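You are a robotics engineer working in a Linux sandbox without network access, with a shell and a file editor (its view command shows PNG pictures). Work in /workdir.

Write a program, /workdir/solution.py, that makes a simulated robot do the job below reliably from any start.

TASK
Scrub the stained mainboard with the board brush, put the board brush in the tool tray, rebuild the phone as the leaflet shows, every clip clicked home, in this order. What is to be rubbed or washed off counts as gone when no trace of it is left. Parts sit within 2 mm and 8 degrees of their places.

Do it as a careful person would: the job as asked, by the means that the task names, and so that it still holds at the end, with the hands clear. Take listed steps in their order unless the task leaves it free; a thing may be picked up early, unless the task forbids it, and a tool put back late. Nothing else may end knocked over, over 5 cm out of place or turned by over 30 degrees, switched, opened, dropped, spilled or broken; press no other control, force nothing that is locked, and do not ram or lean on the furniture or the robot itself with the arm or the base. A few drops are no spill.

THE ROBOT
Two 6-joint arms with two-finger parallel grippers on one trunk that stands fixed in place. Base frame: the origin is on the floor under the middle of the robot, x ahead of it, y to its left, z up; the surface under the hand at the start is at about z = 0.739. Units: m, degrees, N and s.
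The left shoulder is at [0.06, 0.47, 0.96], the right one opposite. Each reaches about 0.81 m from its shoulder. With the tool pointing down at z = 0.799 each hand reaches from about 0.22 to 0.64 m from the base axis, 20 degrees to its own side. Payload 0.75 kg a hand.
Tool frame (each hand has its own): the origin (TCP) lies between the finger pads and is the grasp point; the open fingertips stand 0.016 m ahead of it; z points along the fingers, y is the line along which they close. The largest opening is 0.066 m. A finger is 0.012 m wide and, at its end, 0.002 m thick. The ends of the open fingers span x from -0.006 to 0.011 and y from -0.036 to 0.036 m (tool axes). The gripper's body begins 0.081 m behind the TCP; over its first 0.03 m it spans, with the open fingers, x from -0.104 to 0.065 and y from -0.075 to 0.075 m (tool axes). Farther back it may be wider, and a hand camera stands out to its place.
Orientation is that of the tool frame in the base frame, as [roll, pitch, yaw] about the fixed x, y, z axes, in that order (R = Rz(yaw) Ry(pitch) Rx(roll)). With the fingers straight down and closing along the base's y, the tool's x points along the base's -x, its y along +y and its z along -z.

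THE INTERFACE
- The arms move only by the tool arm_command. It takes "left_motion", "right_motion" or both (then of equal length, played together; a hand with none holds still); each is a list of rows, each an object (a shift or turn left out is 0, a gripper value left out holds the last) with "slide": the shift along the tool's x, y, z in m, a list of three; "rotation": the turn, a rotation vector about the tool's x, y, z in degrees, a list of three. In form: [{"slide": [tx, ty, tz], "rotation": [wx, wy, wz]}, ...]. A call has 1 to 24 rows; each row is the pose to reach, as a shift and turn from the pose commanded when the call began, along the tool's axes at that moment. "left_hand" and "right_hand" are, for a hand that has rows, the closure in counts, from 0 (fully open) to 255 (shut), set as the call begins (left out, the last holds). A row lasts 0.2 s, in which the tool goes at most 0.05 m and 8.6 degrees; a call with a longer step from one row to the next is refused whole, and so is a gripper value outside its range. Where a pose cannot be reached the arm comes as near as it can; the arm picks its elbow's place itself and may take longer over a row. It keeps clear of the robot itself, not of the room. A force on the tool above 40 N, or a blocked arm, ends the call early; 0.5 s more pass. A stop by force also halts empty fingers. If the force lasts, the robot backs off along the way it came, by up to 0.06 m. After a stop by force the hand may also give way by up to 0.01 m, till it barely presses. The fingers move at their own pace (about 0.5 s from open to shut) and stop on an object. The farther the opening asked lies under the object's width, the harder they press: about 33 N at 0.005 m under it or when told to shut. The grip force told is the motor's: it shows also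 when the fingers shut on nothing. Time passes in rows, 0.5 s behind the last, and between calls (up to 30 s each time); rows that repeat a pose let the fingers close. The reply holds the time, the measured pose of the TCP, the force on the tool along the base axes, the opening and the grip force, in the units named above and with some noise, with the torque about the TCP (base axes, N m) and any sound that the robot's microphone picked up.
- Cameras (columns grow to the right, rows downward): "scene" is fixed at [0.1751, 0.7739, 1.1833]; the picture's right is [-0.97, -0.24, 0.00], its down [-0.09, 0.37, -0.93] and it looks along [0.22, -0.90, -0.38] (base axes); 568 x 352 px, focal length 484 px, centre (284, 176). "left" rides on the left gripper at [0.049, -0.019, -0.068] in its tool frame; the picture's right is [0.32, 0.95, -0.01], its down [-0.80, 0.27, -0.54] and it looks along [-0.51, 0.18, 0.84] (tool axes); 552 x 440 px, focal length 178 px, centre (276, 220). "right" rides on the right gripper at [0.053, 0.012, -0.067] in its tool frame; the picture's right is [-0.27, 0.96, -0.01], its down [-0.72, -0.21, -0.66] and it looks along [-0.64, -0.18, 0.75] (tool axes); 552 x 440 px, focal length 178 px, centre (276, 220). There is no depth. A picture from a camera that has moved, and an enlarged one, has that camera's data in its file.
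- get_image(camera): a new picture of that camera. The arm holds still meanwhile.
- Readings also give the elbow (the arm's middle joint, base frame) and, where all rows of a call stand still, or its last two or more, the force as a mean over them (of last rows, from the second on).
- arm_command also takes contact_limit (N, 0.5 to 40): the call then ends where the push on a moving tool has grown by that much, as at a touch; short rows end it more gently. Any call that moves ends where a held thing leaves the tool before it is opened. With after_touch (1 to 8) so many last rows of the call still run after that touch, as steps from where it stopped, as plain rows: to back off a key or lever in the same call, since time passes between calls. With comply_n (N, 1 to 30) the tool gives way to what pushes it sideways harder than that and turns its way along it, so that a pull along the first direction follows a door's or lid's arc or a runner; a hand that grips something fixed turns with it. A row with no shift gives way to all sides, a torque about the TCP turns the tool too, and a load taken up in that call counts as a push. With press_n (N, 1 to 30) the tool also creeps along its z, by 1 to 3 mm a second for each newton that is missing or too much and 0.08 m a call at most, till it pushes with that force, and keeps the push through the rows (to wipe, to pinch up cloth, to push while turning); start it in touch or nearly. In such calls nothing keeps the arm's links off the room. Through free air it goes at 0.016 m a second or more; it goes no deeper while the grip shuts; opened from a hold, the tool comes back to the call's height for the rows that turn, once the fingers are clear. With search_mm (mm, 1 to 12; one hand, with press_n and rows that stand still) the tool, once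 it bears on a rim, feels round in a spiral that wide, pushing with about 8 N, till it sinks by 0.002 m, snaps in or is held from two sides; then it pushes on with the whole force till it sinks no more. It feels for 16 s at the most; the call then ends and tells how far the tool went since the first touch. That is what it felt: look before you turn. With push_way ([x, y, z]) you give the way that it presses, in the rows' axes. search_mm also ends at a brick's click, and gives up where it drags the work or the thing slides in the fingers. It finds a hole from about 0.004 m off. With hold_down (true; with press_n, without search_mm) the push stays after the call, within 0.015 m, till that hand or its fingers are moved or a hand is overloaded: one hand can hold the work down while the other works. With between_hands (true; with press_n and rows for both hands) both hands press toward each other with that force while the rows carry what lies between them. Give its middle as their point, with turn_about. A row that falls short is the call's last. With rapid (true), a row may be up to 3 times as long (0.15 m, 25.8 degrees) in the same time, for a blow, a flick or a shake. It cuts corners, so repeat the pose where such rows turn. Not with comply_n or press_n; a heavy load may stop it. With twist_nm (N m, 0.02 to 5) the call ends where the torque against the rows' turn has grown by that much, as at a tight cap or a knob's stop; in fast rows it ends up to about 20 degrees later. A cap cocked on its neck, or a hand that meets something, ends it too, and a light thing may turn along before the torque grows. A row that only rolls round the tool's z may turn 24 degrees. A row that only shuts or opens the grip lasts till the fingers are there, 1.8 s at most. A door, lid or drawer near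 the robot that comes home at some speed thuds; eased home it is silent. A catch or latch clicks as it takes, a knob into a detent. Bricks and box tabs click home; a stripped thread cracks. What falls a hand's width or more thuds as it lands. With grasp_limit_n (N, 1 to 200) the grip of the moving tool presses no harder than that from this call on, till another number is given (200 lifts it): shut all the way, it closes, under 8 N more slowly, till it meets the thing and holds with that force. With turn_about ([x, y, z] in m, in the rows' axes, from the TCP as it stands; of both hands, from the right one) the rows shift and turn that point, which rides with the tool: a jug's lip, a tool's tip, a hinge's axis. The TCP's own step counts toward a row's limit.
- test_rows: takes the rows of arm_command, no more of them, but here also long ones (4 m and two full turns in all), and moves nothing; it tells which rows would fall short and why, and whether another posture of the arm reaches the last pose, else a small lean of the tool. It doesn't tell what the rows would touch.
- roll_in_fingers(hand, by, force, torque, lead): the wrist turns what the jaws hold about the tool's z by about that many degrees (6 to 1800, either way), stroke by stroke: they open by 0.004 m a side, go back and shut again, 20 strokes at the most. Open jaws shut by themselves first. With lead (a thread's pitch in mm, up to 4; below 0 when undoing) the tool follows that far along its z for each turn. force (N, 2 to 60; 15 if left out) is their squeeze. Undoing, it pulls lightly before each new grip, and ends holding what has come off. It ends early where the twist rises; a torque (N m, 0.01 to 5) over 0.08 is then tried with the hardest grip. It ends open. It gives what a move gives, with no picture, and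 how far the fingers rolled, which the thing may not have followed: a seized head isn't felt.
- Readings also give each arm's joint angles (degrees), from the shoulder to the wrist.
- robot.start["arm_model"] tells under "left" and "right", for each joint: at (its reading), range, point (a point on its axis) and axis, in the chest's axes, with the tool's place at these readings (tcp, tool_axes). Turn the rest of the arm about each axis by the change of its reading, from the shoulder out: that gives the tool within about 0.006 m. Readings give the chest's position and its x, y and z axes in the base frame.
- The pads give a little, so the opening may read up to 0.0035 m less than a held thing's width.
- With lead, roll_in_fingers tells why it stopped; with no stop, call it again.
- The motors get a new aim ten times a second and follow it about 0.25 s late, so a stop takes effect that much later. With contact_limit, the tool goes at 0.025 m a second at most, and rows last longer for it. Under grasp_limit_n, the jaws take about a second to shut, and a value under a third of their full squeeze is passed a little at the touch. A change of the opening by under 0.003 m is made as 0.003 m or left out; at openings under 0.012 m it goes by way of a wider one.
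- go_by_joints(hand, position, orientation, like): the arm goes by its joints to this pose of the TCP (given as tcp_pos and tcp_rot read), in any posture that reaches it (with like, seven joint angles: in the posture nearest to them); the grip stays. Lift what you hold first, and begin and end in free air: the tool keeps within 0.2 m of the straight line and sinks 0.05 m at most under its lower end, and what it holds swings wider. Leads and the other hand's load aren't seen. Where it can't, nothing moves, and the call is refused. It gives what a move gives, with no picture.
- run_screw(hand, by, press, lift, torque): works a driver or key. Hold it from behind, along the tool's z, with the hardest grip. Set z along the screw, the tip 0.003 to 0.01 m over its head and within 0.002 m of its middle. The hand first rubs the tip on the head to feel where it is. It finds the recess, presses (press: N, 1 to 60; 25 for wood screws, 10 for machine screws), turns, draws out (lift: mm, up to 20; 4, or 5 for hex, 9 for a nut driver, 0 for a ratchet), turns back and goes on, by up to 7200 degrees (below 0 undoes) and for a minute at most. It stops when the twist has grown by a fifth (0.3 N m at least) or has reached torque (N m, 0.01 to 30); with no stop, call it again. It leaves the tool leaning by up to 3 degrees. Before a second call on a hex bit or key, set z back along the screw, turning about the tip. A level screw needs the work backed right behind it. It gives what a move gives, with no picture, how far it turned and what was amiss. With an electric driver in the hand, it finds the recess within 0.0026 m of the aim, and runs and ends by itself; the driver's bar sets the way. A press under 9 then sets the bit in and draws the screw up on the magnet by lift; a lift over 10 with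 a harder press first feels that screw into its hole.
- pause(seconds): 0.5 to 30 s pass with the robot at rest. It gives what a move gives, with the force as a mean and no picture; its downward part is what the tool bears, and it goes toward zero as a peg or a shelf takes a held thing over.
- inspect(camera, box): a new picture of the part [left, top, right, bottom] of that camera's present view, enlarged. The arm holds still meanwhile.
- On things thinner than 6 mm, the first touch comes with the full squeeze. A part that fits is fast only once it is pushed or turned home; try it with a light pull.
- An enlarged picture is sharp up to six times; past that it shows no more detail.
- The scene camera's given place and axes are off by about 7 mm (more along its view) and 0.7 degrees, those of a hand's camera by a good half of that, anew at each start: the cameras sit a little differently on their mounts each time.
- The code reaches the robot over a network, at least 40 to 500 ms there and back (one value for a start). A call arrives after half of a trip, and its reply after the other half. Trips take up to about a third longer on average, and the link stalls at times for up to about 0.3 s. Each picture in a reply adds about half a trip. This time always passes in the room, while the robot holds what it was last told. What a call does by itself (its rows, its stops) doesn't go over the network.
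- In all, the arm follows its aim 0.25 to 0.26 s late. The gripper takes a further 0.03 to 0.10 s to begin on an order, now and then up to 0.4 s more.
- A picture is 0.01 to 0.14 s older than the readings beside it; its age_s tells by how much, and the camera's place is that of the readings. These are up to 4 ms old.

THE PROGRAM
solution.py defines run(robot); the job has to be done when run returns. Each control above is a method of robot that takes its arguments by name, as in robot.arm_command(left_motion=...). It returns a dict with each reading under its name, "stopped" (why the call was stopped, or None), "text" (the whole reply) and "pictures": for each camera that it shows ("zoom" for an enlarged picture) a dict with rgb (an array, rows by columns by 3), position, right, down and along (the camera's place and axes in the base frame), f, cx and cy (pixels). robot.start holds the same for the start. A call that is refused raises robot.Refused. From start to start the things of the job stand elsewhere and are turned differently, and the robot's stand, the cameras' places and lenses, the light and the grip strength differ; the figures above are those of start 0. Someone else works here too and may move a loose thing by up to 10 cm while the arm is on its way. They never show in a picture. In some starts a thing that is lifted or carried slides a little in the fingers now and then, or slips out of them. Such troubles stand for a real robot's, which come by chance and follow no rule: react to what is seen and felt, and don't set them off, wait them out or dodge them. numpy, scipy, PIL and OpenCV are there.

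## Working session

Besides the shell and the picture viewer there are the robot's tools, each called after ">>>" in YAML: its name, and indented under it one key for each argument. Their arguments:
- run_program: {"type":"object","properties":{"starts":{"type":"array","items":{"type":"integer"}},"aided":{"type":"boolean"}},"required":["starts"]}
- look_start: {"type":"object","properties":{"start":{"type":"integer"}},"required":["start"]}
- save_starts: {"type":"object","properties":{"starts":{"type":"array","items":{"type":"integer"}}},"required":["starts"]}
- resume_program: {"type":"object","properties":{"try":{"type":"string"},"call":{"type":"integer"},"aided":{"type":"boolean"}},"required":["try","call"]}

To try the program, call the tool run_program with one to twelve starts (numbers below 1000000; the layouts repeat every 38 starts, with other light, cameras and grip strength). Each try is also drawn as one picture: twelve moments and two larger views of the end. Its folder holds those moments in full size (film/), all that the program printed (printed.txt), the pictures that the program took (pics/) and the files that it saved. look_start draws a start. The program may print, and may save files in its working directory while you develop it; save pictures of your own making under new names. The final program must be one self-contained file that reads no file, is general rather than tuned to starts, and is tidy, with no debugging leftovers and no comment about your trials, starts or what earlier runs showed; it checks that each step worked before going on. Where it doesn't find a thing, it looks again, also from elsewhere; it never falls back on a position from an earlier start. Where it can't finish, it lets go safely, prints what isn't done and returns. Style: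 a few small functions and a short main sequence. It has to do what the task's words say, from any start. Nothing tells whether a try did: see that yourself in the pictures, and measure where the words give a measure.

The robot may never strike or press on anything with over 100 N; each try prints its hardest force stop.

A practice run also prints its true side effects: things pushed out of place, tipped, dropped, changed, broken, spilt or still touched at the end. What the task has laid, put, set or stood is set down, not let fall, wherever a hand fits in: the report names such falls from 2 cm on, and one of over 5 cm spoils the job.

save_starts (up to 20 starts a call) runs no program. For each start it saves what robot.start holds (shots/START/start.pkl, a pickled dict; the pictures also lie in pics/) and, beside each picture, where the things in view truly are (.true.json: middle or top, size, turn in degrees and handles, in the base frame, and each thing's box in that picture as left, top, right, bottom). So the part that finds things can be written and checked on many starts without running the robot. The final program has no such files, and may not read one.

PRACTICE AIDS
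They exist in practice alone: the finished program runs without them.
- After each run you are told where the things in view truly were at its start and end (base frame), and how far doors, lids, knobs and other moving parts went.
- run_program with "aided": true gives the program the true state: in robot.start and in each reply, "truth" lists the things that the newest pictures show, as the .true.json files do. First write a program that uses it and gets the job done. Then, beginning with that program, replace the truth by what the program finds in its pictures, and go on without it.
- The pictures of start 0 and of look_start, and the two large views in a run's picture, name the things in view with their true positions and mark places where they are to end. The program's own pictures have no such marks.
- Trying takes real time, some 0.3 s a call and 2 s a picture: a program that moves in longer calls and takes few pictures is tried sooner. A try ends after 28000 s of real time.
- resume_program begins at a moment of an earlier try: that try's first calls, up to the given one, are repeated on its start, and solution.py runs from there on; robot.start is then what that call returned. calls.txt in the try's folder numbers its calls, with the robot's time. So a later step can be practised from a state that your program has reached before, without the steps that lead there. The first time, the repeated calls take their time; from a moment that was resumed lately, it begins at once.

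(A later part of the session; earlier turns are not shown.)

```bash
cd /workdir && cat src/a_math.py src/b_shapes.py
```

```text
from collections import namedtuple
from itertools import product
from operator import itemgetter

import cv2
import numpy as np
from numpy.linalg import inv, norm
from scipy import fft
from scipy.ndimage import gaussian_filter1d
from scipy.spatial.transform import Rotation

# ---------------------------------------------------------------- geometry
# Lengths are in mm, angles in degrees, poses are 4 x 4 matrices.

X, Y, Z = np.eye(3)
first = itemgetter(0)


def pose(shift=(0, 0, 0), turn=(0, 0, 0)):
    """The pose with this origin and this rotation vector."""
    T = np.eye(4)
    T[:3, :3] = cv2.Rodrigues(np.radians(np.array(turn, float)))[0]
    T[:3, 3] = shift
    return T


def spin(turn):
    return pose(turn=turn)


def nudge(x):
    return pose(x[:3], x[3:6])


def as_vector(T):
    """Origin and rotation vector of a pose; the inverse of nudge."""
    R = T[:3, :3]
    w = np.array([R[2, 1] - R[1, 2], R[0, 2] - R[2, 0], R[1, 0] - R[0, 1]]) / 2
    if np.trace(R) < 0:
        return np.r_[T[:3, 3], Rotation.from_matrix(R).as_rotvec(degrees=True)]
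    angle = np.arctan2(norm(w), (np.trace(R) - 1) / 2)
    return np.concatenate([T[:3, 3], np.degrees(w / np.sinc(angle / np.pi))])


def apply(T, points):
    return np.asarray(points) @ T[:3, :3].T + T[:3, 3]


def unit(v):
    return v / np.maximum(norm(v, axis=-1, keepdims=True), 1e-9)


def heading(v):
    return np.degrees(np.arctan2(v[1], v[0]))


def wrap(angle, period=360):
    return (angle + period / 2) % period - period / 2


def tilt(T):
    return np.degrees(np.arccos(np.clip(T[2, 2], -1, 1)))


def level(T):
    """The same pose with its z upright."""
    return pose(T[:3, 3], heading(T[:, 0]) * Z)


def raised(T, height):
    return pose(height * Z) @ T


def between(A, B, t):
    """The pose at the fraction t of the straight way from A to B."""
    return A @ nudge(t * as_vector(inv(A) @ B))


def adjoint(T):
    """Turns a small motion in the axes of T into the same motion in the outer axes."""
    A = np.zeros((6, 6))
    A[:3, :3] = A[3:, 3:] = T[:3, :3]
    A[:3, 3:] = np.radians(np.cross(T[:3, 3], T[:3, :3].T).T)
    return A


# -------------------------------------------------------------- kinematics

SHOULDER = {"left": np.array([60., 470, 960]), "right": np.array([60., -470, 960])}
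MIRROR = {"left": np.array([-1, 1, 1, -1, 1, -1]), "right": np.ones(6)}
AXES = np.array([Z, Y, Y, X, Y, X])
HAND_LENGTH, CROOK = 199.75, 59.55
LINKS = [pose(), pose([CROOK, 0, 300], -90 * Y), pose(300 * X), pose(), pose(), pose(HAND_LENGTH * X, 90 * Y)]


def chain(side, q):
    """The frames of the six joints and of the tool."""
    frames = [pose(SHOULDER[side])]
    for angle, axis, link in zip(q * MIRROR[side], AXES, LINKS):
        frames.append(frames[-1] @ spin(angle * axis) @ link)
    return frames


def forward(side, q):
    return chain(side, q)[-1]


def jacobian(side, q):
    """The tool's motion, in its own axes, for one degree of each joint."""
    frames = np.array(chain(side, q))
    frames = inv(frames[-1]) @ frames[:-1]
    axes = np.einsum("jab,jb->ja", frames[:, :3, :3], AXES * MIRROR[side][:, None])
    return np.c_[np.radians(np.cross(frames[:, :3, 3], axes)), axes].T


def inverse(side, T):
    """The joint angles for a tool pose, or for many, with the elbow up and the wrist bent down."""
    upper, crook = np.hypot(300, CROOK), np.arctan2(CROOK, 300)
    x, y, z = np.moveaxis(T[..., :3, 3] - HAND_LENGTH * T[..., :3, 2] - SHOULDER[side], -1, 0)
    span, waist = np.sqrt(x * x + y * y + z * z), np.arctan2(y, x)
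    lift = np.arccos(z / span) - np.arccos(np.minimum(1, (span ** 2 + CROOK ** 2) / (2 * upper * span))) - crook
    elbow = np.arccos(np.clip((span ** 2 - upper ** 2 - 300 ** 2) / (600 * upper), -1, 1)) + crook
    x, y, z = np.moveaxis(T[..., :3, :3], (-2, -1), (0, 1))
    x, y = x * np.cos(waist) + y * np.sin(waist), y * np.cos(waist) - x * np.sin(waist)
    x, z = x * np.sin(lift + elbow) + z * np.cos(lift + elbow), z * np.sin(lift + elbow) - x * np.cos(lift + elbow)
    bends = np.arctan2(y[2], -z[2]), np.arccos(np.clip(x[2], -1, 1)), np.arctan2(x[1], -x[0])
    return np.degrees(np.stack([waist, lift, elbow, *bends], -1)) * MIRROR[side]


# ------------------------------------------------------------------ shapes
# A thing is a list of prisms: (outline, or outline and holes; foot; top; colour).
# A foot of None is a flat face, a colour of None is shiny metal.

def rect(x0, x1, y0, y1, radius=0):
    if not radius:
        return np.array([[x1, y1], [x0, y1], [x0, y0], [x1, y0]], float)
    a = np.radians(np.arange(4)[:, None] * 90 + np.linspace(0, 90, 5))
    centres = rect(x0 + radius, x1 - radius, y0 + radius, y1 - radius)
    return (centres[:, None] + radius * np.stack([np.cos(a), np.sin(a)], -1)).reshape(-1, 2)


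def box(length, width, x=0, y=0, radius=0):
    return rect(x - length / 2, x + length / 2, y - width / 2, y + width / 2, radius)


def disc(diameter, x=0, y=0):
    a = np.arange(32) * np.pi / 16
    return np.stack([x + diameter / 2 * np.cos(a), y + diameter / 2 * np.sin(a)], -1)


def polygon(*numbers):
    return np.array(numbers, float).reshape(-1, 2)


def rings(outline):
    return outline if isinstance(outline, list) else [outline]


def moved(prisms, T):
    return [([ring @ T[:2, :2].T + T[:2, 3] for ring in rings(outline)], None if foot is None else foot + T[2, 3],
             top + T[2, 3], colour) for outline, foot, top, colour in prisms]


class Shape:
    """Points along the edges of some prisms, and a height map that tells which of them an eye sees."""
    CELL = 0.07

    def __init__(self, prisms):
        self.prisms = prisms = sorted(prisms, key=lambda prism: prism[2])
        extent = np.ptp(np.concatenate([rings(prism[0])[0] for prism in prisms]), axis=0).max()
        self.step = np.clip(extent / 60, 0.5, 1.5)
        traces = [self.trace(ring, foot, top) for outline, foot, top, _ in prisms for ring in rings(outline)]
        self.points, self.ways = np.hsplit(np.concatenate(traces), 2)
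        self.low, self.high = self.points.min(0), self.points.max(0)
        self.labels = np.zeros(self.cell(self.high + 1).astype(int)[::-1], np.uint8)
        for label, prism in enumerate(prisms, 1):
            cv2.fillPoly(self.labels, [np.int32(self.cell(ring) * 16) for ring in rings(prism[0])], label, shift=4)
        self.tops = np.array([-1e3] + [prism[2] for prism in prisms])
        self.colours = np.log(12 + np.array([np.full(3, np.nan if c is None else c, float)
                                             for c in [None] + [prism[3] for prism in prisms]]))
        self.face = np.median(self.tops[self.labels[::4, ::4][self.labels[::4, ::4] > 0]])
        self.radius = norm(self.points - self.face * Z, axis=1).max()
        self.hull = np.r_[self.points[::3], self.points[::3] * [1, 1, 0]]

    def trace(self, ring, foot, top):
        """Rows of point and direction along the edges of one wall."""
        sides = np.roll(ring, -1, 0) - ring
        ends, ways = np.cumsum(norm(sides, axis=1)), unit(sides)
        along = np.arange(self.step / 2, ends[-1], self.step)
        i = np.searchsorted(ends, along)
        flat = ring[i] + sides[i] + ways[i] * (along - ends[i])[:, None]
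        rows = [np.c_[flat, np.full(len(i), z), ways[i], np.zeros(len(i))] for z in (top, foot) if z is not None]
        if foot is not None:
            rows += [[[*corner, z, *Z]] for corner in ring[(ways * np.roll(ways, 1, 0)).sum(1) < 0.5]
                     for z in np.arange(foot + self.step, top - self.step / 2, self.step)]
        return np.concatenate(rows)

    def cell(self, points):
        return (points[..., :2] - self.low[:2] + 1) / self.CELL

    def label(self, points):
        i = (self.cell(points) + 0.5).astype(int)
        rows, columns = self.labels.shape
        return self.labels[i[..., 1].clip(0, rows - 1), i[..., 0].clip(0, columns - 1)]

    def clearance(self, points, margin):
        """How far the lowest of these points is above the shape, were they this far off to any side."""
        tops = np.max([self.tops[self.label(points[..., :2] + shift)] for shift in disc(2 * margin)[::4]], 0)
        return (points[..., 2] - tops).min(-1)

    def corners(self, least=5):
        low, high = np.minimum(self.low, -least), np.maximum(self.high, least)
        return np.c_[rect(low[0], high[0], low[1], high[1]), np.zeros(4)]

    def cast(self, eye, points):
        """For the rays through these points: the prism hit, whether on its side, and how far before the point."""
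        axis = np.argmax(abs(eye) * [1, 1, max(2, self.radius / 4)])
        levels = np.arange(self.low[axis] - 0.25, self.high[axis] + 0.5, 0.25)
        levels = np.union1d(levels, self.tops[1:] if axis == 2 else [])[::-1 if eye[axis] > 0 else 1]
        rays, rows = unit(points - eye), np.arange(len(points))
        depth = (levels - points[:, [axis]]) / rays[:, [axis]]
        samples = points[:, None] + rays[:, None] * depth[..., None]
        labels, z = self.label(samples), samples[..., 2]
        hit = (self.low[2] < z + 1e-4) & (z - 1e-4 < self.tops[labels])
        k = hit.argmax(1)
        label, before = np.where(hit.any(1), labels[rows, k], 0), z[rows, k - 1]
        side = (self.low[2] < before + 1e-4) & (before - 1e-4 < self.tops[label])
        return label, side, np.where(label > 0, -depth[rows, k], -1e3)

    def edges(self, eye):
        """The edge points that the eye sees, their directions and the change of colour across them."""
        across = 0.17 * unit(np.cross(self.points - eye, self.ways))
        (a, side_a, near_a), (b, side_b, near_b) = (self.cast(eye, self.points + s * across) for s in (-1, 1))
        distinct = np.where(side_a & side_b, abs(near_a - near_b) > 1, (a != b) | (side_a != side_b))
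        seen = distinct & (abs(np.maximum(near_a, near_b)) < 0.8) & (np.minimum(near_a, near_b) < 0.2)
        return self.points[seen], self.ways[seen], (self.colours[b] - self.colours[a])[seen]

    def drawing(self, cell, background, attitude):
        """Its colours and its area from above when it is turned so, with the middle of its face in the middle."""
        n = int(self.radius / cell) + 4
        steps = (np.arange(-3 * n, 3 * n) + 0.5) * cell / 3
        points = (np.stack(np.meshgrid(steps, steps), -1) @ attitude[:2, :3] + self.face * Z).reshape(-1, 3)
        label, side = self.cast(1e4 * attitude[2, :3], points)[:2] if tilt(attitude) else (self.label(points), False)
        palette = np.c_[np.exp(self.colours), np.ones(len(self.colours))]
        palette[np.isnan(palette[:, 0]), :3] = 0.8 * background
        palette[0, :3], palette[0, 3] = background, 0
        fine = np.float32(palette)[label]
        fine[side] *= [0.7, 0.7, 0.7, 1]
        return cv2.resize(fine.reshape(6 * n, 6 * n, 4), (2 * n, 2 * n), interpolation=cv2.INTER_AREA)


TIP = np.array([3.2, 0, 17.0])      # the middle of the shut fingers' end, in the tool's axes
BLADE_END = TIP + [[5, 1.6, 0], [5, 0, 0], [-5, 0, 0], [-5, 1.6, 0]]
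BLADE_TAPER = np.array([[.202, .437, -1], [.123, .089, -1], [-.328, .086, -1], [-.25, .437, -1]])


class Fingers:
    """The outline of the two finger blades at one opening."""
    step = 1.0

    def __init__(self, opening):
        self.opening = opening

    def blades(self, length):
        corners = np.r_[BLADE_END, BLADE_END + length * BLADE_TAPER] + self.opening / 2 * Y
        return [corners, corners * [1, -1, 1]]

    def outline(self):
        """Points all round the ends of the blades."""
        rims = np.array([blade[4:] for length in range(0, 12) for blade in self.blades(length)])
        return np.linspace(rims, np.roll(rims, 1, 1), 6).reshape(-1, 3)

    def edges(self, eye):
        points, ways = [], []
        for corners in self.blades(16):
            for a, b in corners[[[0, 4], [0, 1], [1, 5], [1, 2], [2, 6]]]:
                side = (corners - eye) @ unit(np.cross(a - eye, b - a))
                if side.min() > -0.05 or side.max() < 0.05:
                    for along in np.arange(0.8, norm(b - a) - 0.6, self.step):
                        points.append(a + along * unit(b - a))
                        ways.append(-np.sign(side.sum()) * unit(b - a))
        return np.array(points), np.array(ways), np.ones((len(points), 3))


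# --------------------------------------------------------------- the phone
# Each part's axes are those of the phone once it is in: x from the cameras to the charging port.

BLACK, DARK, GREY, PLATE, TRAY_WHITE, WHITE = 25, 48, 130, 170, 215, 245
TEAL, GREEN, BLUE = (35, 85, 105), (40, 110, 65), (55, 90, 170)
GOLD, ORANGE, COPPER = (190, 160, 60), (210, 125, 55), (170, 115, 55)
FLOOR = 3.4         # the inside of the frame, over the top of the jig
JIG, POST, TRAY = 20.0, 13.0, 4.0   # heights over the table

JIG_TOP = [(box(193.3, 109.3, radius=1), None, -0.1, 70)] + [prism for corner in rect(-1, 1, -1, 1) for prism in (
    (disc(5.9, 89, 47) * corner, None, 0.9, PLATE),
    (polygon(61, 36, 77, 36, 77, 20, 82, 20, 82, 41, 61, 41) * corner, -0.1, 6.5, COPPER))]

FRAME = (
    [(box(147, 65, radius=3.5), None, FLOOR, GREY), ([box(152, 70, radius=6), box(147, 65, radius=3.5)], None, 8.8, DARK),
     (rect(-52, -32, -22, 6), None, FLOOR + .02, ORANGE),
     (rect(-20, 46, -19, -9), None, FLOOR + .02, WHITE), (rect(-20, 46, 17, 27), None, FLOOR + .02, WHITE)]
    + [([box(length + 2, width + 2, x, y), box(length, width, x, y)], FLOOR, FLOOR + 1.8, 35)
       for length, width, x, y in ((14, 14, -63.5, 22), (12, 12, -48, 22), (9, 9, -67, 6.5),
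                                   (8.5, 15, -67, -8), (11, 11, -67, -24))]
    + [(rect(*rib), FLOOR, FLOOR + 2.4, 35)
       for rib in ((-60.3, -59.3, -32.5, 12.8), (-25.55, -24.55, -25, 32.5), (51, 52, -25, 32.5),
                   (-25, 51, -25, -24), (52, 73.5, 3.5, 4.5))])


def camera(width, body, barrel, height, lens, colour):
    return [(box(width, width), 0, body, colour), (disc(barrel), body, height, DARK),
            (disc(lens), None, height + .02, BLACK)]


def capped(outline, height, colour, cap, cap_colour):
    return [(outline, 0, height, colour), (cap, None, height + .02, cap_colour)]


PRISMS = {
    "selfie camera": camera(7.85, 2.6, 5.9, 4.8, 3.7, DARK),
    "coin motor": capped(disc(9.8), 3.6, None, disc(7.6), BLUE),
    "earpiece": capped(box(7.4, 13.8, radius=.5), 3.5, DARK, box(4.45, 10.05), PLATE),
    "wide camera": camera(10.75, 4.4, 8.75, 6.3, 5.15, GOLD),
    "main camera": camera(12.7, 4.5, 10.3, 6.6, 6.15, None),
    "stained mainboard": [
        (polygon(3.65, 32.2, -10.45, 32.2, -10.45, 13.3, -29.35, 13.3, -29.35, -32.2, 29.35, -32.2, 29.35, -25.2,
                 3.65, -25.2), None, 2.1, TEAL),
        (box(10.5, 15, -3.6, 22.4), None, 3.3, PLATE), (box(12.8, 12.8, -19.7, -22.2), None, 3.3, PLATE),
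        (box(11.85, 3.95, -20.2, 9), None, 3.15, GOLD), (box(5.5, 4.75, 25.05, -28.7), 2.1, 3.3, DARK)],
    "loudspeaker": capped(box(20, 26.6, radius=3), 4.45, DARK, box(13.1, 18.1), PLATE),
    "charging board": [
        (box(19.85, 34.85, radius=3), None, 2, GREEN), (box(5.05, 6, -5.5, 10.95), None, 2.9, GOLD),
        (box(6.1, 4.6, -5.5, -13.75), 2, 2.85, DARK), (box(7.4, 8.6, 6.05, 10.5, 1), 2, 3.5, PLATE)],
    "flat battery": capped(box(74.6, 55.4, radius=.5), 4.4, DARK, rect(-37.3, -30.45, -27.7, 27.7), GOLD),
    "link ribbon": [(box(54.3, 6), None, 1.35, ORANGE)] + [(box(5.9, 6, x), 0, 1.55, None) for x in (-30.1, 30.1)],
    "board shield": [
        (polygon(16.2, 29.85, 2.6, 29.85, 2.6, 12.95, -16.2, 12.95, -16.2, -29.85, 16.2, -29.85), 0, 1, WHITE),
        ([disc(13.95, 6.3), disc(12.55, 6.3)], None, 1.3, DARK)]
    + [(box(2, .55, x, y), None, 1.3, DARK) for x, y in ((12.9, 26.9), (12.9, -26.9), (-12.7, -26.9), (-12.7, 10))],
    "fingerprint sensor": capped(disc(11.4), 1.7, None, disc(10.05), BLUE),
    "back cover": [([box(150.6, 69.6, radius=6), rect(-69.95, -41.1, 14.8, 28.9, 1), disc(13, -35.4)],
                    None, 1.6, BLUE)],
    "camera bezel": [(box(33.95, 19, radius=4), 0.2, 1.65, DARK)]
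    + [prism for x in (-8, 8) for prism in ((disc(11.2, x), None, 2, PLATE), (disc(8.25, x), None, 2.1, BLACK))],
}

BRUSH_SIDE = polygon(89.4, 1.5, 88, 3.3, 85, 4.8, 78, 5.8, 70, 5.8, 63, 5, 59, 3.1, 50, 3, 35, 3.4, 20, 4.5, 12, 5.8, 4, 6.6,
                     -12, 5.8, -30, 6.7, -47, 7.3, -60, 7.1, -75, 6.4, -85, 5, -89.3, 2.2)
PRISMS["board brush"] = [(np.r_[BRUSH_SIDE, BRUSH_SIDE[::-1] * [1, -1]], None, 9, ORANGE),
                         (rect(-70.5, -11, -4.2, 4.2, 1), None, 13.5, WHITE)]
BRISTLES = np.array([75, 0, -3.3])      # the middle of their ends
```

```bash
cd /workdir && cat src/c_vision.py src/d_parts.py
```

```text
# ------------------------------------------------------------------ seeing

def camera_pose(picture):
    T = pose(np.array(picture["position"]) * 1000)
    T[:3, :3] = Rotation.from_matrix(np.stack([picture[axis] for axis in ("right", "down", "along")], 1)).as_matrix()
    return T


class View:
    """Pictures that one camera took without moving. Points are in the camera's axes."""

    def __init__(self):
        self.pictures, self.screens = [], []

    def add(self, picture):
        image = cv2.GaussianBlur(np.float32(picture["rgb"]), (0, 0), 0.7) + 12
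        self.pictures.append((picture["f"], np.array([picture["cx"], picture["cy"]]) - 0.5, image))
        self.pictures.sort(key=lambda p: -p[0])

    def screen_off(self, bodies, keep=False):
        """Leave out what lies behind these convex bodies."""
        self.screens = self.screens if keep else []
        for corners in bodies:
            corners = np.c_[corners[:, :2], corners[:, 2].clip(3)]
            hull = corners[cv2.convexHull(np.float32(corners[:, :2] / corners[:, 2:]), returnPoints=False)[:, 0]]
            self.screens.append(unit(np.cross(np.roll(hull, -1, 0), hull)))

    def flattened(self, plane, half, cell):
        """A view with just a square of a plane in it, as an eye far over it would see that; and this eye's pose."""
        image, shown = top_view(self, plane, half, cell)
        view, far = View(), 1e4
        view.pictures = [(far / cell, np.full(2, (len(image) - 1) / 2), np.where(shown[..., None], image, np.nan)[::-1].copy())]
        return view, plane @ pose(far * Z, 180 * X)

    def clear(self, points, margin=0.5):
        free = points[:, 2] > 10
        for normals in self.screens:
            free &= (points @ normals.T).max(1) > margin
        return free

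    def sample(self, points):
        """The colours at rows of points, each row from the sharpest picture that holds it, and its focal length."""
        rays = points[..., :2] / np.maximum(points[..., 2:], 1)
        colours, focal = np.full(points.shape, 12, np.float32), np.zeros(len(points))
        for f, centre, image in self.pictures:
            pixels = np.float32(rays * f + centre)
            inside = (focal == 0) & ((pixels > 1) & (pixels < np.array(image.shape[1::-1]) - 2)).all((1, 2))
            if inside.any():
                colours[inside], focal[inside] = cv2.remap(image, pixels[inside], None, cv2.INTER_LINEAR), f
        return colours, focal


class Edges:
    """How well the pictures show each edge point of a shape, at steps across the edge."""

    def __init__(self, view, edges, T, reach, step):
        points, ways, change = (part[view.clear(apply(T, edges[0]))] for part in edges)
        seen, along = apply(T, points), ways @ T[:3, :3].T
        across = unit(np.cross(seen, along))
        self.step, self.offsets = step, step * np.arange(-round(reach / step), round(reach / step) + 1)
        line = seen[:, None] + across[:, None] * self.offsets[:, None]
        colours, focal = view.sample(np.concatenate([line + s * along[:, None] for s in (-.3, 0, .3)], 1))
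        ok = focal > 0
        colours = colours[ok].reshape(-1, 3, len(self.offsets), 3).mean(1)
        slope = 3 * gaussian_filter1d(colours, 1.2, axis=1, order=1, mode="nearest")
        self.pixel = seen[ok, 2] / focal[ok]
        contrast = slope / colours * np.maximum(1, self.pixel / step)[:, None, None]
        expected = np.nan_to_num(change[ok])[:, None]
        fitting = np.where(norm(expected, axis=2) > 0.5, (1.5 * (unit(contrast) * unit(expected)).sum(2) + .3).clip(0, 1), 1)
        power = (contrast ** 2).sum(2)
        self.score, self.strength = fitting * power / (power + 0.2 ** 2), fitting * norm(slope, axis=2)
        self.weight = np.where(norm(change[ok], axis=1) < 0.3, 0.3, 1)
        self.points, across = points[ok], across[ok] @ T[:3, :3]
        self.slopes = np.c_[across, np.radians(np.cross(self.points, across))]

    def nearest(self, spread):
        """The offset of the likeliest edge at each point, and its score."""
        m, rows = self.strength, np.arange(len(self.strength))
        peak = np.pad((m[:, 1:-1] > m[:, :-2]) & (m[:, 1:-1] >= m[:, 2:]), ((0, 0), (1, 1)))
        merit = peak * self.score * np.sqrt(m) * np.exp(-0.5 * (self.offsets / spread) ** 2)
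        k = merit.argmax(1).clip(1, len(self.offsets) - 2)
        a, b, c = m[rows, k - 1], m[rows, k], m[rows, k + 1]
        return (self.offsets[k] + self.step * (0.5 * (a - c) / (a - 2 * b + c - 1e-9)).clip(-1, 1),
                (peak * self.score)[rows, k])

    def best_move(self, covariance):
        """A random search, within the prior, for the small motion that puts most points on edges."""
        random, root = np.random.default_rng(0), np.linalg.cholesky(covariance)
        some = np.arange(0, len(self.score), len(self.score) // 300 + 1)
        slopes = self.slopes[some] @ root / self.step
        typical = np.sqrt((slopes ** 2).sum(1).mean())
        best = np.zeros((1, 6))
        for spread in (1.3, 0.6, 0.3, 0.15):
            score = gaussian_filter1d(self.score[some], max(0.5, typical * spread / 5), axis=1) * self.weight[some, None]
            tries = np.r_[best, best[np.arange(1200) % len(best)] + spread * random.normal(size=(1200, 6))]
            k = (tries @ slopes.T + len(self.offsets) / 2).astype(int).clip(0, len(self.offsets) - 1)
            merit = score[np.arange(len(some)), k].mean(1) - 0.002 * (tries ** 2).sum(1)
            best = tries[np.argsort(-merit)[:12]]
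        return root @ best[0]


def refine(view, shape, T, prior, move, search):
    """Improve the motion from T to a shape in a view, first searching within a covariance.

    Gives the share of the edges found, the motion, its information matrix and a narrower covariance to search.
    """
    start = T @ nudge(move)
    visible = shape.edges(inv(start)[:3, 3])
    edges = Edges(view, visible, start, 1, 1)
    if len(edges.pixel) < 12:
        return 0.0, move, np.zeros((6, 6)), None
    fine = max(0.12, np.percentile(edges.pixel, 25))
    spread = edges.slopes.T @ edges.slopes / len(edges.slopes)
    doubt = np.sqrt(np.trace(spread @ search))
    edges = Edges(view, visible, start, 3.5 * doubt + 3 * fine, max(fine, doubt / 12))
    if len(edges.pixel):
        move = as_vector(nudge(move) @ nudge(edges.best_move(search)))
    for reach in (max(6 * fine, doubt / 2), 5 * fine, 4 * fine, 3.5 * fine):
        edges = Edges(view, visible, T @ nudge(move), reach + fine, max(0.7 * fine, reach / 10))
        offset, score = edges.nearest(reach / 1.5)
        noise = np.hypot(0.07, 0.3 * edges.pixel) * np.sqrt(5 / shape.step)
        step = np.zeros(6)
        for _ in range(4):
            found = score / (1 + ((offset - edges.slopes @ step) / (reach / 2)) ** 2) ** 2
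            weighted = edges.slopes.T * (found * edges.weight / noise ** 2)
            step = np.linalg.solve(weighted @ edges.slopes + prior, weighted @ offset - prior @ move)
        move = as_vector(nudge(move) @ nudge(step))
    narrower = inv(prior + spread / (doubt / 4.5) ** 2) if doubt > 0.6 else None
    return found @ edges.weight / max(edges.weight.sum(), 10), move, weighted @ edges.slopes, narrower


def fit(view, shape, T, covariance, hint=None):
    """Match a shape near the pose T, or near a hinted pose that tells its bearing and turn."""
    prior, search, best = inv(covariance), covariance, (-1, np.zeros(6))
    if hint is not None:
        ray, told = unit(inv(T)[:3, :3] @ hint[:3, 3]), np.diag([0, 0, 0, 0, 0, 0.1])
        told[:3, :3] = (np.eye(3) - np.outer(ray, ray)) / shape.step ** 2
        search = inv(prior + told)
        best = -1, search @ told @ as_vector(inv(T) @ hint)
    while search is not None:
        *result, search = refine(view, shape, T, prior, best[1], search)
        best = max(best, result, key=first)
    return best


def top_view(view, plane, half, cell):
    """A square of a plane as seen from straight above, and where the pictures show it."""
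    steps = np.arange(-round(half / cell), round(half / cell)) * cell
    steps = (steps[:, None] + cell * np.array([.25, .75])).ravel()
    points = np.float32(plane[:3, 3] + steps[:, None] * plane[:3, 0] + steps[:, None, None] * plane[:3, 1])
    rays = points[..., :2] / np.maximum(points[..., 2:], 1)
    image, shown = np.ones(points.shape, np.float32), np.zeros(points.shape[:2], bool)
    for f, centre, picture in view.pictures[::-1]:
        pixels = np.float32(rays * f + centre)
        layer = cv2.remap(picture, pixels, None, cv2.INTER_LINEAR, borderValue=np.nan)
        inside = np.isfinite(layer[..., 0])
        if (inside & shown).any():
            layer *= image[inside & shown].mean(0) / layer[inside & shown].mean(0)
        image[inside], shown = layer[inside], shown | inside
    shown &= view.clear(points.reshape(-1, 3), 2).reshape(shown.shape)
    image, shown = (cv2.resize(np.float32(a), None, fx=.5, fy=.5, interpolation=cv2.INTER_AREA) for a in (image, shown))
    return image, cv2.erode(shown, np.ones((5, 5))) > 0.9


def features(image):
    """Per pixel: the direction of the edge there, and its signed steps in brightness and in two colour differences."""
    mix = np.float32([[.58, 1.4, -.8], [.58, 0, 1.6], [.58, -1.4, -.8]])
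    tone = np.log(cv2.GaussianBlur(image, (0, 0), 0.6)) @ mix
    gx, gy = cv2.Sobel(tone, -1, 1, 0) / 4, cv2.Sobel(tone, -1, 0, 1) / 4
    scale = 1 / np.sqrt((gx ** 2 + gy ** 2).sum(2, keepdims=True) + 0.3 ** 2)
    gx, gy = gx * scale, gy * scale
    return np.dstack([(gx ** 2 - gy ** 2).sum(2), 2 * (gx * gy).sum(2), gx, gy])


class Survey:
    """Searches a square of a plane for shapes that lie flat in it."""

    def __init__(self, view, plane, half, cell, background=None):
        self.plane, self.cell = plane, cell
        self.image, self.shown = top_view(view, plane, half, cell)
        self.size = cv2.getOptimalDFTSize(len(self.image))
        self.background = background or min(TRAY_WHITE, 1.3 * np.median(np.append(self.image[self.shown], 100)))
        seen = features(self.image) * self.shown[..., None]
        self.spectra = [self.spectrum(a) for a in (seen, (seen ** 2).sum(2), np.float32(self.shown))]

    def spectrum(self, a):
        return fft.rfft2(a, (self.size, self.size), axes=(0, 1))

    def find(self, shape, yaws, count=1, attitude=np.eye(4)):
        """The best places of a shape, as (likeness, pose before the camera)."""
        drawing = shape.drawing(self.cell, self.background, attitude)
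        n, best, turn = len(drawing), -1, 0
        span = len(self.image) - n + 1
        for yaw in yaws:
            turned = cv2.warpAffine(drawing, cv2.getRotationMatrix2D(((n - 1) / 2,) * 2, -float(yaw), 1), (n, n),
                                    borderMode=cv2.BORDER_REPLICATE)
            model, area = features(turned[..., :3]), cv2.dilate(turned[..., 3], np.ones((7, 7)))
            power = (model ** 2).sum(2)
            products = [a * self.spectrum(b).conj() for a, b in zip(self.spectra, (model, area, power))]
            common, seen, shown = (fft.irfft2(p, (self.size, self.size))[:span, :span]
                                   for p in (products[0].sum(2), *products[1:]))
            likeness = 2 * common / (seen + np.maximum(shown, 0.7 * power.sum()))
            best, turn = np.maximum(best, likeness), np.where(likeness > best, yaw, turn)
        places = []
        for _ in range(count):
            row, column = np.unravel_index(best.argmax(), best.shape)
            x, y = (np.array([column, row]) + (1 - span) / 2) * self.cell
            T = pose([x, y, 0], turn[row, column] * Z) @ attitude
            places.append((best[row, column], self.plane @ T @ pose(-shape.face * Z)))
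            best = np.where(np.hypot(*(np.indices(best.shape).T - [row, column]).T) < n / 4, -1, best)
        return places

    def spots(self, count):
        """Places, as poses before the camera, where something small stands out from even ground."""
        def around(image, ring):
            return np.array([np.roll(image, np.round(shift / self.cell).astype(int), (0, 1)) for shift in ring])
        tone = np.log(self.image)
        ring = around(tone, disc(24)[::2])
        ground = np.median(ring, 0)
        inner, outer = (norm(a - ground, axis=3).clip(0, 0.6) for a in (around(tone, [*disc(3)[2::8], *disc(7)[::4]]), ring))
        rough, line = np.sort(outer, 0)[:12].mean(0), np.minimum(outer[:8], outer[8:]).max(0)
        merit = np.float32((inner.mean(0) - 2 * rough - line / 2) * around(self.shown, disc(20)[::4]).all(0))
        peaks = np.argwhere((merit == cv2.dilate(merit, np.ones((9, 9)))) & (merit > 0.08))
        peaks = peaks[np.argsort(-merit[tuple(peaks.T)])[:count]]
        return [self.plane @ pose([x, y, 0]) for y, x in (peaks + (1 - len(merit)) / 2) * self.cell]


def guesses(thing, view, eye, point, within):
    """For each way that a thing may lie: how like it something near the point looks, and its pose in the room."""
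    shape, ray = thing.shape, unit(eye[:3, 3] - point)
    facing = np.degrees(np.arccos(ray[2])) * unit(np.cross(Z, ray))
    flat, square_on = (Survey(view, inv(eye) @ pose(point, turn), shape.radius + 5 * shape.step + within, shape.step)
                       for turn in (0 * Z, facing))
    found = [(flat if tilt(attitude) % 180 == 0 else square_on).find(shape, yaws, 1, attitude)[0]
             for attitude, yaws in thing.lies()]
    return [(likeness, eye @ T) for likeness, T in found]


def triangulate(shape, sights, T):
    """Fit a shape near the pose T in two sights. Gives the share of its edges found, and its pose."""
    ray, slack = unit((inv(T) @ sights[0][1])[:3, 3]), 0.5 ** 2 * np.eye(6)
    covariance, qualities = np.diag([.7, .7, .7, 10, 10, 6]) ** 2, []
    covariance[:3, :3] += 8 ** 2 * np.outer(ray, ray)
    for view, eye in 2 * sights:
        quality, move, information = fit(view, shape, inv(eye) @ T, covariance + slack)
        T, covariance = T @ nudge(move), inv(inv(covariance + slack) + information)
        qualities.append(quality)
    return np.sqrt(qualities[-1] * qualities[-2]), T


def recognise(thing, sights, point, within):
    """A score for the pose near the point that explains two sights best, and that pose. A sight is a view and its eye."""
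    found = [(*guess, order) for order in (sights, sights[::-1]) for guess in guesses(thing, *order[0], point, within)]
    found = sorted(found, key=lambda guess: -guess[0])[:min(5, len(found) // 2)]
    likeness, quality, T = max(((likeness, *triangulate(thing.shape, order, T)) for likeness, T, order in found),
                               key=lambda result: result[0] + result[1])
    if thing.fold == 4:
        quality, T = max((triangulate(thing.shape, sights, T @ spin(yaw * Z)) for yaw in range(0, 90, 15)), key=first)
    DEBUG.guess(thing, likeness, quality, T)
    return likeness + quality, T


class Clutter:
    """Where two sights show edges around a thing, which the fingers had better keep away from."""
    CELL = 0.8

    def __init__(self, thing, sights):
        plane, maps = pose([*thing.middle[:2], thing.foot + 6]), []
        for view, eye in sights:
            view.screen_off([apply(inv(eye) @ thing.pose, thing.shape.hull)], keep=True)
            image, shown = top_view(view, inv(eye) @ plane, thing.shape.radius + 28, self.CELL)
            maps.append((features(image)[..., 2:] ** 2).sum(2) ** 2 * shown)
        self.frame, self.map = inv(plane) @ thing.pose, cv2.GaussianBlur(np.mean(maps, 0), (0, 0), 2)

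    def __call__(self, points):
        cells = (apply(self.frame, points) / self.CELL + len(self.map) / 2).astype(int).clip(0, len(self.map) - 1)
        return self.map[cells[:, 1], cells[:, 0]].mean()


class Thing:
    """Something whose pose is tracked: in the room, or in the tool's axes while a hand holds it.

    fold tells in how many turns about its z it looks the same.
    """

    def __init__(self, name, shape, fold=1):
        self.name, self.shape, self.fold, self.pose, self.hand, self.slot = name, shape, fold, None, None, None

    @property
    def place(self):
        return self.hand.tool @ self.pose if self.hand else self.pose

    @property
    def middle(self):
        return apply(self.place, self.shape.face * Z)

    @property
    def foot(self):
        return apply(self.place, self.shape.hull)[:, 2].min()

    def lies(self, coarse=1):
        """Attitudes and turns to search it in: upright, upside down and, if it is chunky, all between."""
        step, chunky = coarse * np.clip(130 / self.shape.radius, 3, 15), self.shape.high[2] > self.shape.radius / 3
        return ([(spin(lean * X), np.arange(0, 360 / self.fold, step)) for lean in (0, 180)]
                + [(spin(lean * X) @ spin(side * Z), np.arange(0, 360, step)) for lean in (28, 55, 90, 125, 152)
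                   for side in np.arange(0, 360 / self.fold, 45 * coarse) if chunky])


class Belief:
    """A Kalman filter over the arms' errors, the height of the table and the poses of things."""
    # per arm: six joint offsets, three bends under weight, a shift of the shoulder and the camera's seat
    ARM_DOUBT = np.array([.7, 1.5, 2, 2.5, 2.5, 2, .7, 1.2, .4, 2, 2, 2, 2.5, 2.5, 4, .3, .3, .3])
    ARM_DRIFT = np.array([0, 0, 0, .04, .04, .04, 0, 0, 0, .25, .25, .25, 0, 0, 0, 0, 0, 0])
    READING = np.diag([.1, .1, .1, .04, .04, .04]) ** 2

    def __init__(self, table):
        self.state, self.covariance, self.things = np.array([table], float), np.array([[12.0 ** 2]]), []

    @property
    def table(self):
        return self.state[0]

    def reserve(self, doubt):
        slot = np.arange(len(self.state), len(self.state) + len(doubt))
        self.state, self.covariance = np.pad(self.state, (0, len(slot))), np.pad(self.covariance, (0, len(slot)))
        self.loosen(slot, doubt)
        return slot

    def loosen(self, slot, doubt):
        self.covariance[slot, slot] += np.square(doubt)

    def put(self, thing, T, doubt, hand=None):
        """Start a thing afresh. In the room, the doubt of its height counts from the table."""
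        if thing.slot is None:
            thing.slot = self.reserve(np.zeros(6))
            self.things.append(thing)
        thing.pose, thing.hand, P = T, hand, self.covariance
        P[thing.slot], P[:, thing.slot] = 0, 0
        if hand is None:
            P[thing.slot[:3]] = np.outer(T[2, :3], P[0])
            P[:, thing.slot[:3]] = np.outer(P[:, 0], T[2, :3])
        self.loosen(thing.slot, doubt)

    def expect(self, arm, thing):
        """The thing's pose before the arm's camera, how that depends on the state, and its covariance."""
        T = inv(arm.mount if thing.hand is arm else arm.eye) @ thing.pose
        H = np.zeros((6, len(self.state)))
        H[:, thing.slot], H[:, arm.slot[12:]] = np.eye(6), -adjoint(inv(T))
        noise = 1e-2 * self.READING
        if thing.hand is not arm:
            from_tool = adjoint(inv(arm.mount @ T))
            H[:, arm.slot[:12]] = -from_tool @ arm.sensitivity()
            noise = from_tool @ self.READING @ from_tool.T
        return T, H, H @ self.covariance @ H.T + noise

    def observe(self, arm, view, thing, least=0.35, hints=(None,)):
        """Match a thing in a view and learn from it if it is there. Gives the share of its edges found, or 0."""
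        T, H, S = self.expect(arm, thing)
        quality, move, information = max((fit(view, thing.shape, T, S, hint) for hint in hints), key=first)
        surprise = np.sqrt(move @ inv(S) @ move)
        DEBUG.fit(arm, view, thing, T, S, move, quality, surprise)
        if quality < least or surprise > 7:
            return 0
        self.update(H, S, move, information)
        return quality

    def update(self, H, S, move, information):
        PH = self.covariance @ H.T
        change = PH @ np.linalg.solve(S, move)
        self.covariance -= PH @ information @ inv(np.eye(6) + S @ information) @ PH.T
        self.covariance = (self.covariance + self.covariance.T) / 2 + np.diag(0.02 * change) ** 2
        self.state += change
        for thing in self.things:
            thing.pose = thing.pose @ nudge(change[thing.slot])


class Item(Thing):
    """A thing to be carried.

    grips: middle, direction and width of the places to pinch it, and what speaks against each;
    waist: at what height it is pinched; depth: how far under that the fingertips reach.
    """

    def __init__(self, name, fold, grips, waist, depth):
        super().__init__(name, Shape(PRISMS[name]), fold)
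        self.grips, self.waist, self.depth = grips, waist, depth
        self.small, self.thin = self.shape.radius < 12, depth > waist
        self.clutter, self.misses = None, []


class Part(Item):
    """A part of the phone, with its place in the frame and the points where it is pressed till it clicks."""

    def __init__(self, name, seat, *description, buttons=()):
        super().__init__(name, *description)
        self.seats, self.buttons = [pose(seat, 360 * k / self.fold * Z) for k in range(self.fold)], buttons


def across(length, width):
    return [(0, 0, 0, width, 0), (0, 0, 90, length, 0)]


def square(width):
    return across(width, width) + [(0, 0, yaw, 1.4 * width, 3) for yaw in (45, 135)]


def around(diameter):
    return [(0, 0, yaw, diameter, 0) for yaw in range(0, 180, 15)]


def board_brush():
    brush = Item("board brush", 1, [(42, 0, 0, 6.4, 0)], 9, 5)
    brush.shape.hull = np.r_[brush.shape.points[::3] - 4.5 * Z, [BRISTLES]]
    return brush


def phone_parts():
    """The parts in the order of the leaflet."""
    middle = [(0, 0)]
    return [
        Part("selfie camera", (-67, 6.5, FLOOR), 4, square(7.85), 2, 1.8, buttons=middle),
        Part("coin motor", (-67, -24, FLOOR), 24, around(9.8), 2.2, 1.8),
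        Part("earpiece", (-67, -8, FLOOR), 2, across(7.4, 13.8), 2.2, 1.8),
        Part("wide camera", (-48, 22, FLOOR), 4, square(10.75), 2.4, 1.8, buttons=middle),
        Part("main camera", (-63.5, 22, FLOOR), 4, square(12.7), 2.4, 1.8, buttons=middle),
        Part("stained mainboard", (-29.65, 0, FLOOR), 1, [(-12.85, -7, 90, 33, 0), (-20, -9.45, 0, 45.5, 4)], 1.5, 3),
        Part("loudspeaker", (62.7, 18.4, FLOOR), 2, across(20, 26.6), 2.4, 1.8, buttons=middle),
        Part("charging board", (62.8, -14.3, FLOOR), 1, across(19.85, 34.85), 1.5, 3),
        Part("flat battery", (13.25, 4.1, FLOOR), 1, [(x, 0, 0, 55.2, (x / 20) ** 2) for x in (0, -14, 14, -28, 28)], 2.3, 2),
        Part("link ribbon", (26.2, -28.4, FLOOR + 2.6), 2, [(0, 0, 0, 6, 0)], 0.9, 2.4, buttons=middle),
        Part("board shield", (-42, 0, FLOOR + 2.9), 1, [(0, -6, 90, 32.4, 0), (-7, -8.45, 0, 42.8, 4)], 0.5, 2.7,
             buttons=[(-2, -6)]),
        Part("fingerprint sensor", (-35.6, 0, FLOOR + 4.1), 24, around(11.6), 1.2, 3, buttons=middle),
        Part("back cover", (0, 0, 8.8), 1, [(-53, -10, 0, 49.4, 0), (-58.6, 0, 90, 33.4, 0.5)], 1.1, 2.9,
             buttons=[(0, 0), (55, 0), (-58, -8)]),
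        Part("camera bezel", (-55.6, 21.8, 10.4), 2, across(33.9, 19), 1.1, 2.6, buttons=middle)]
```

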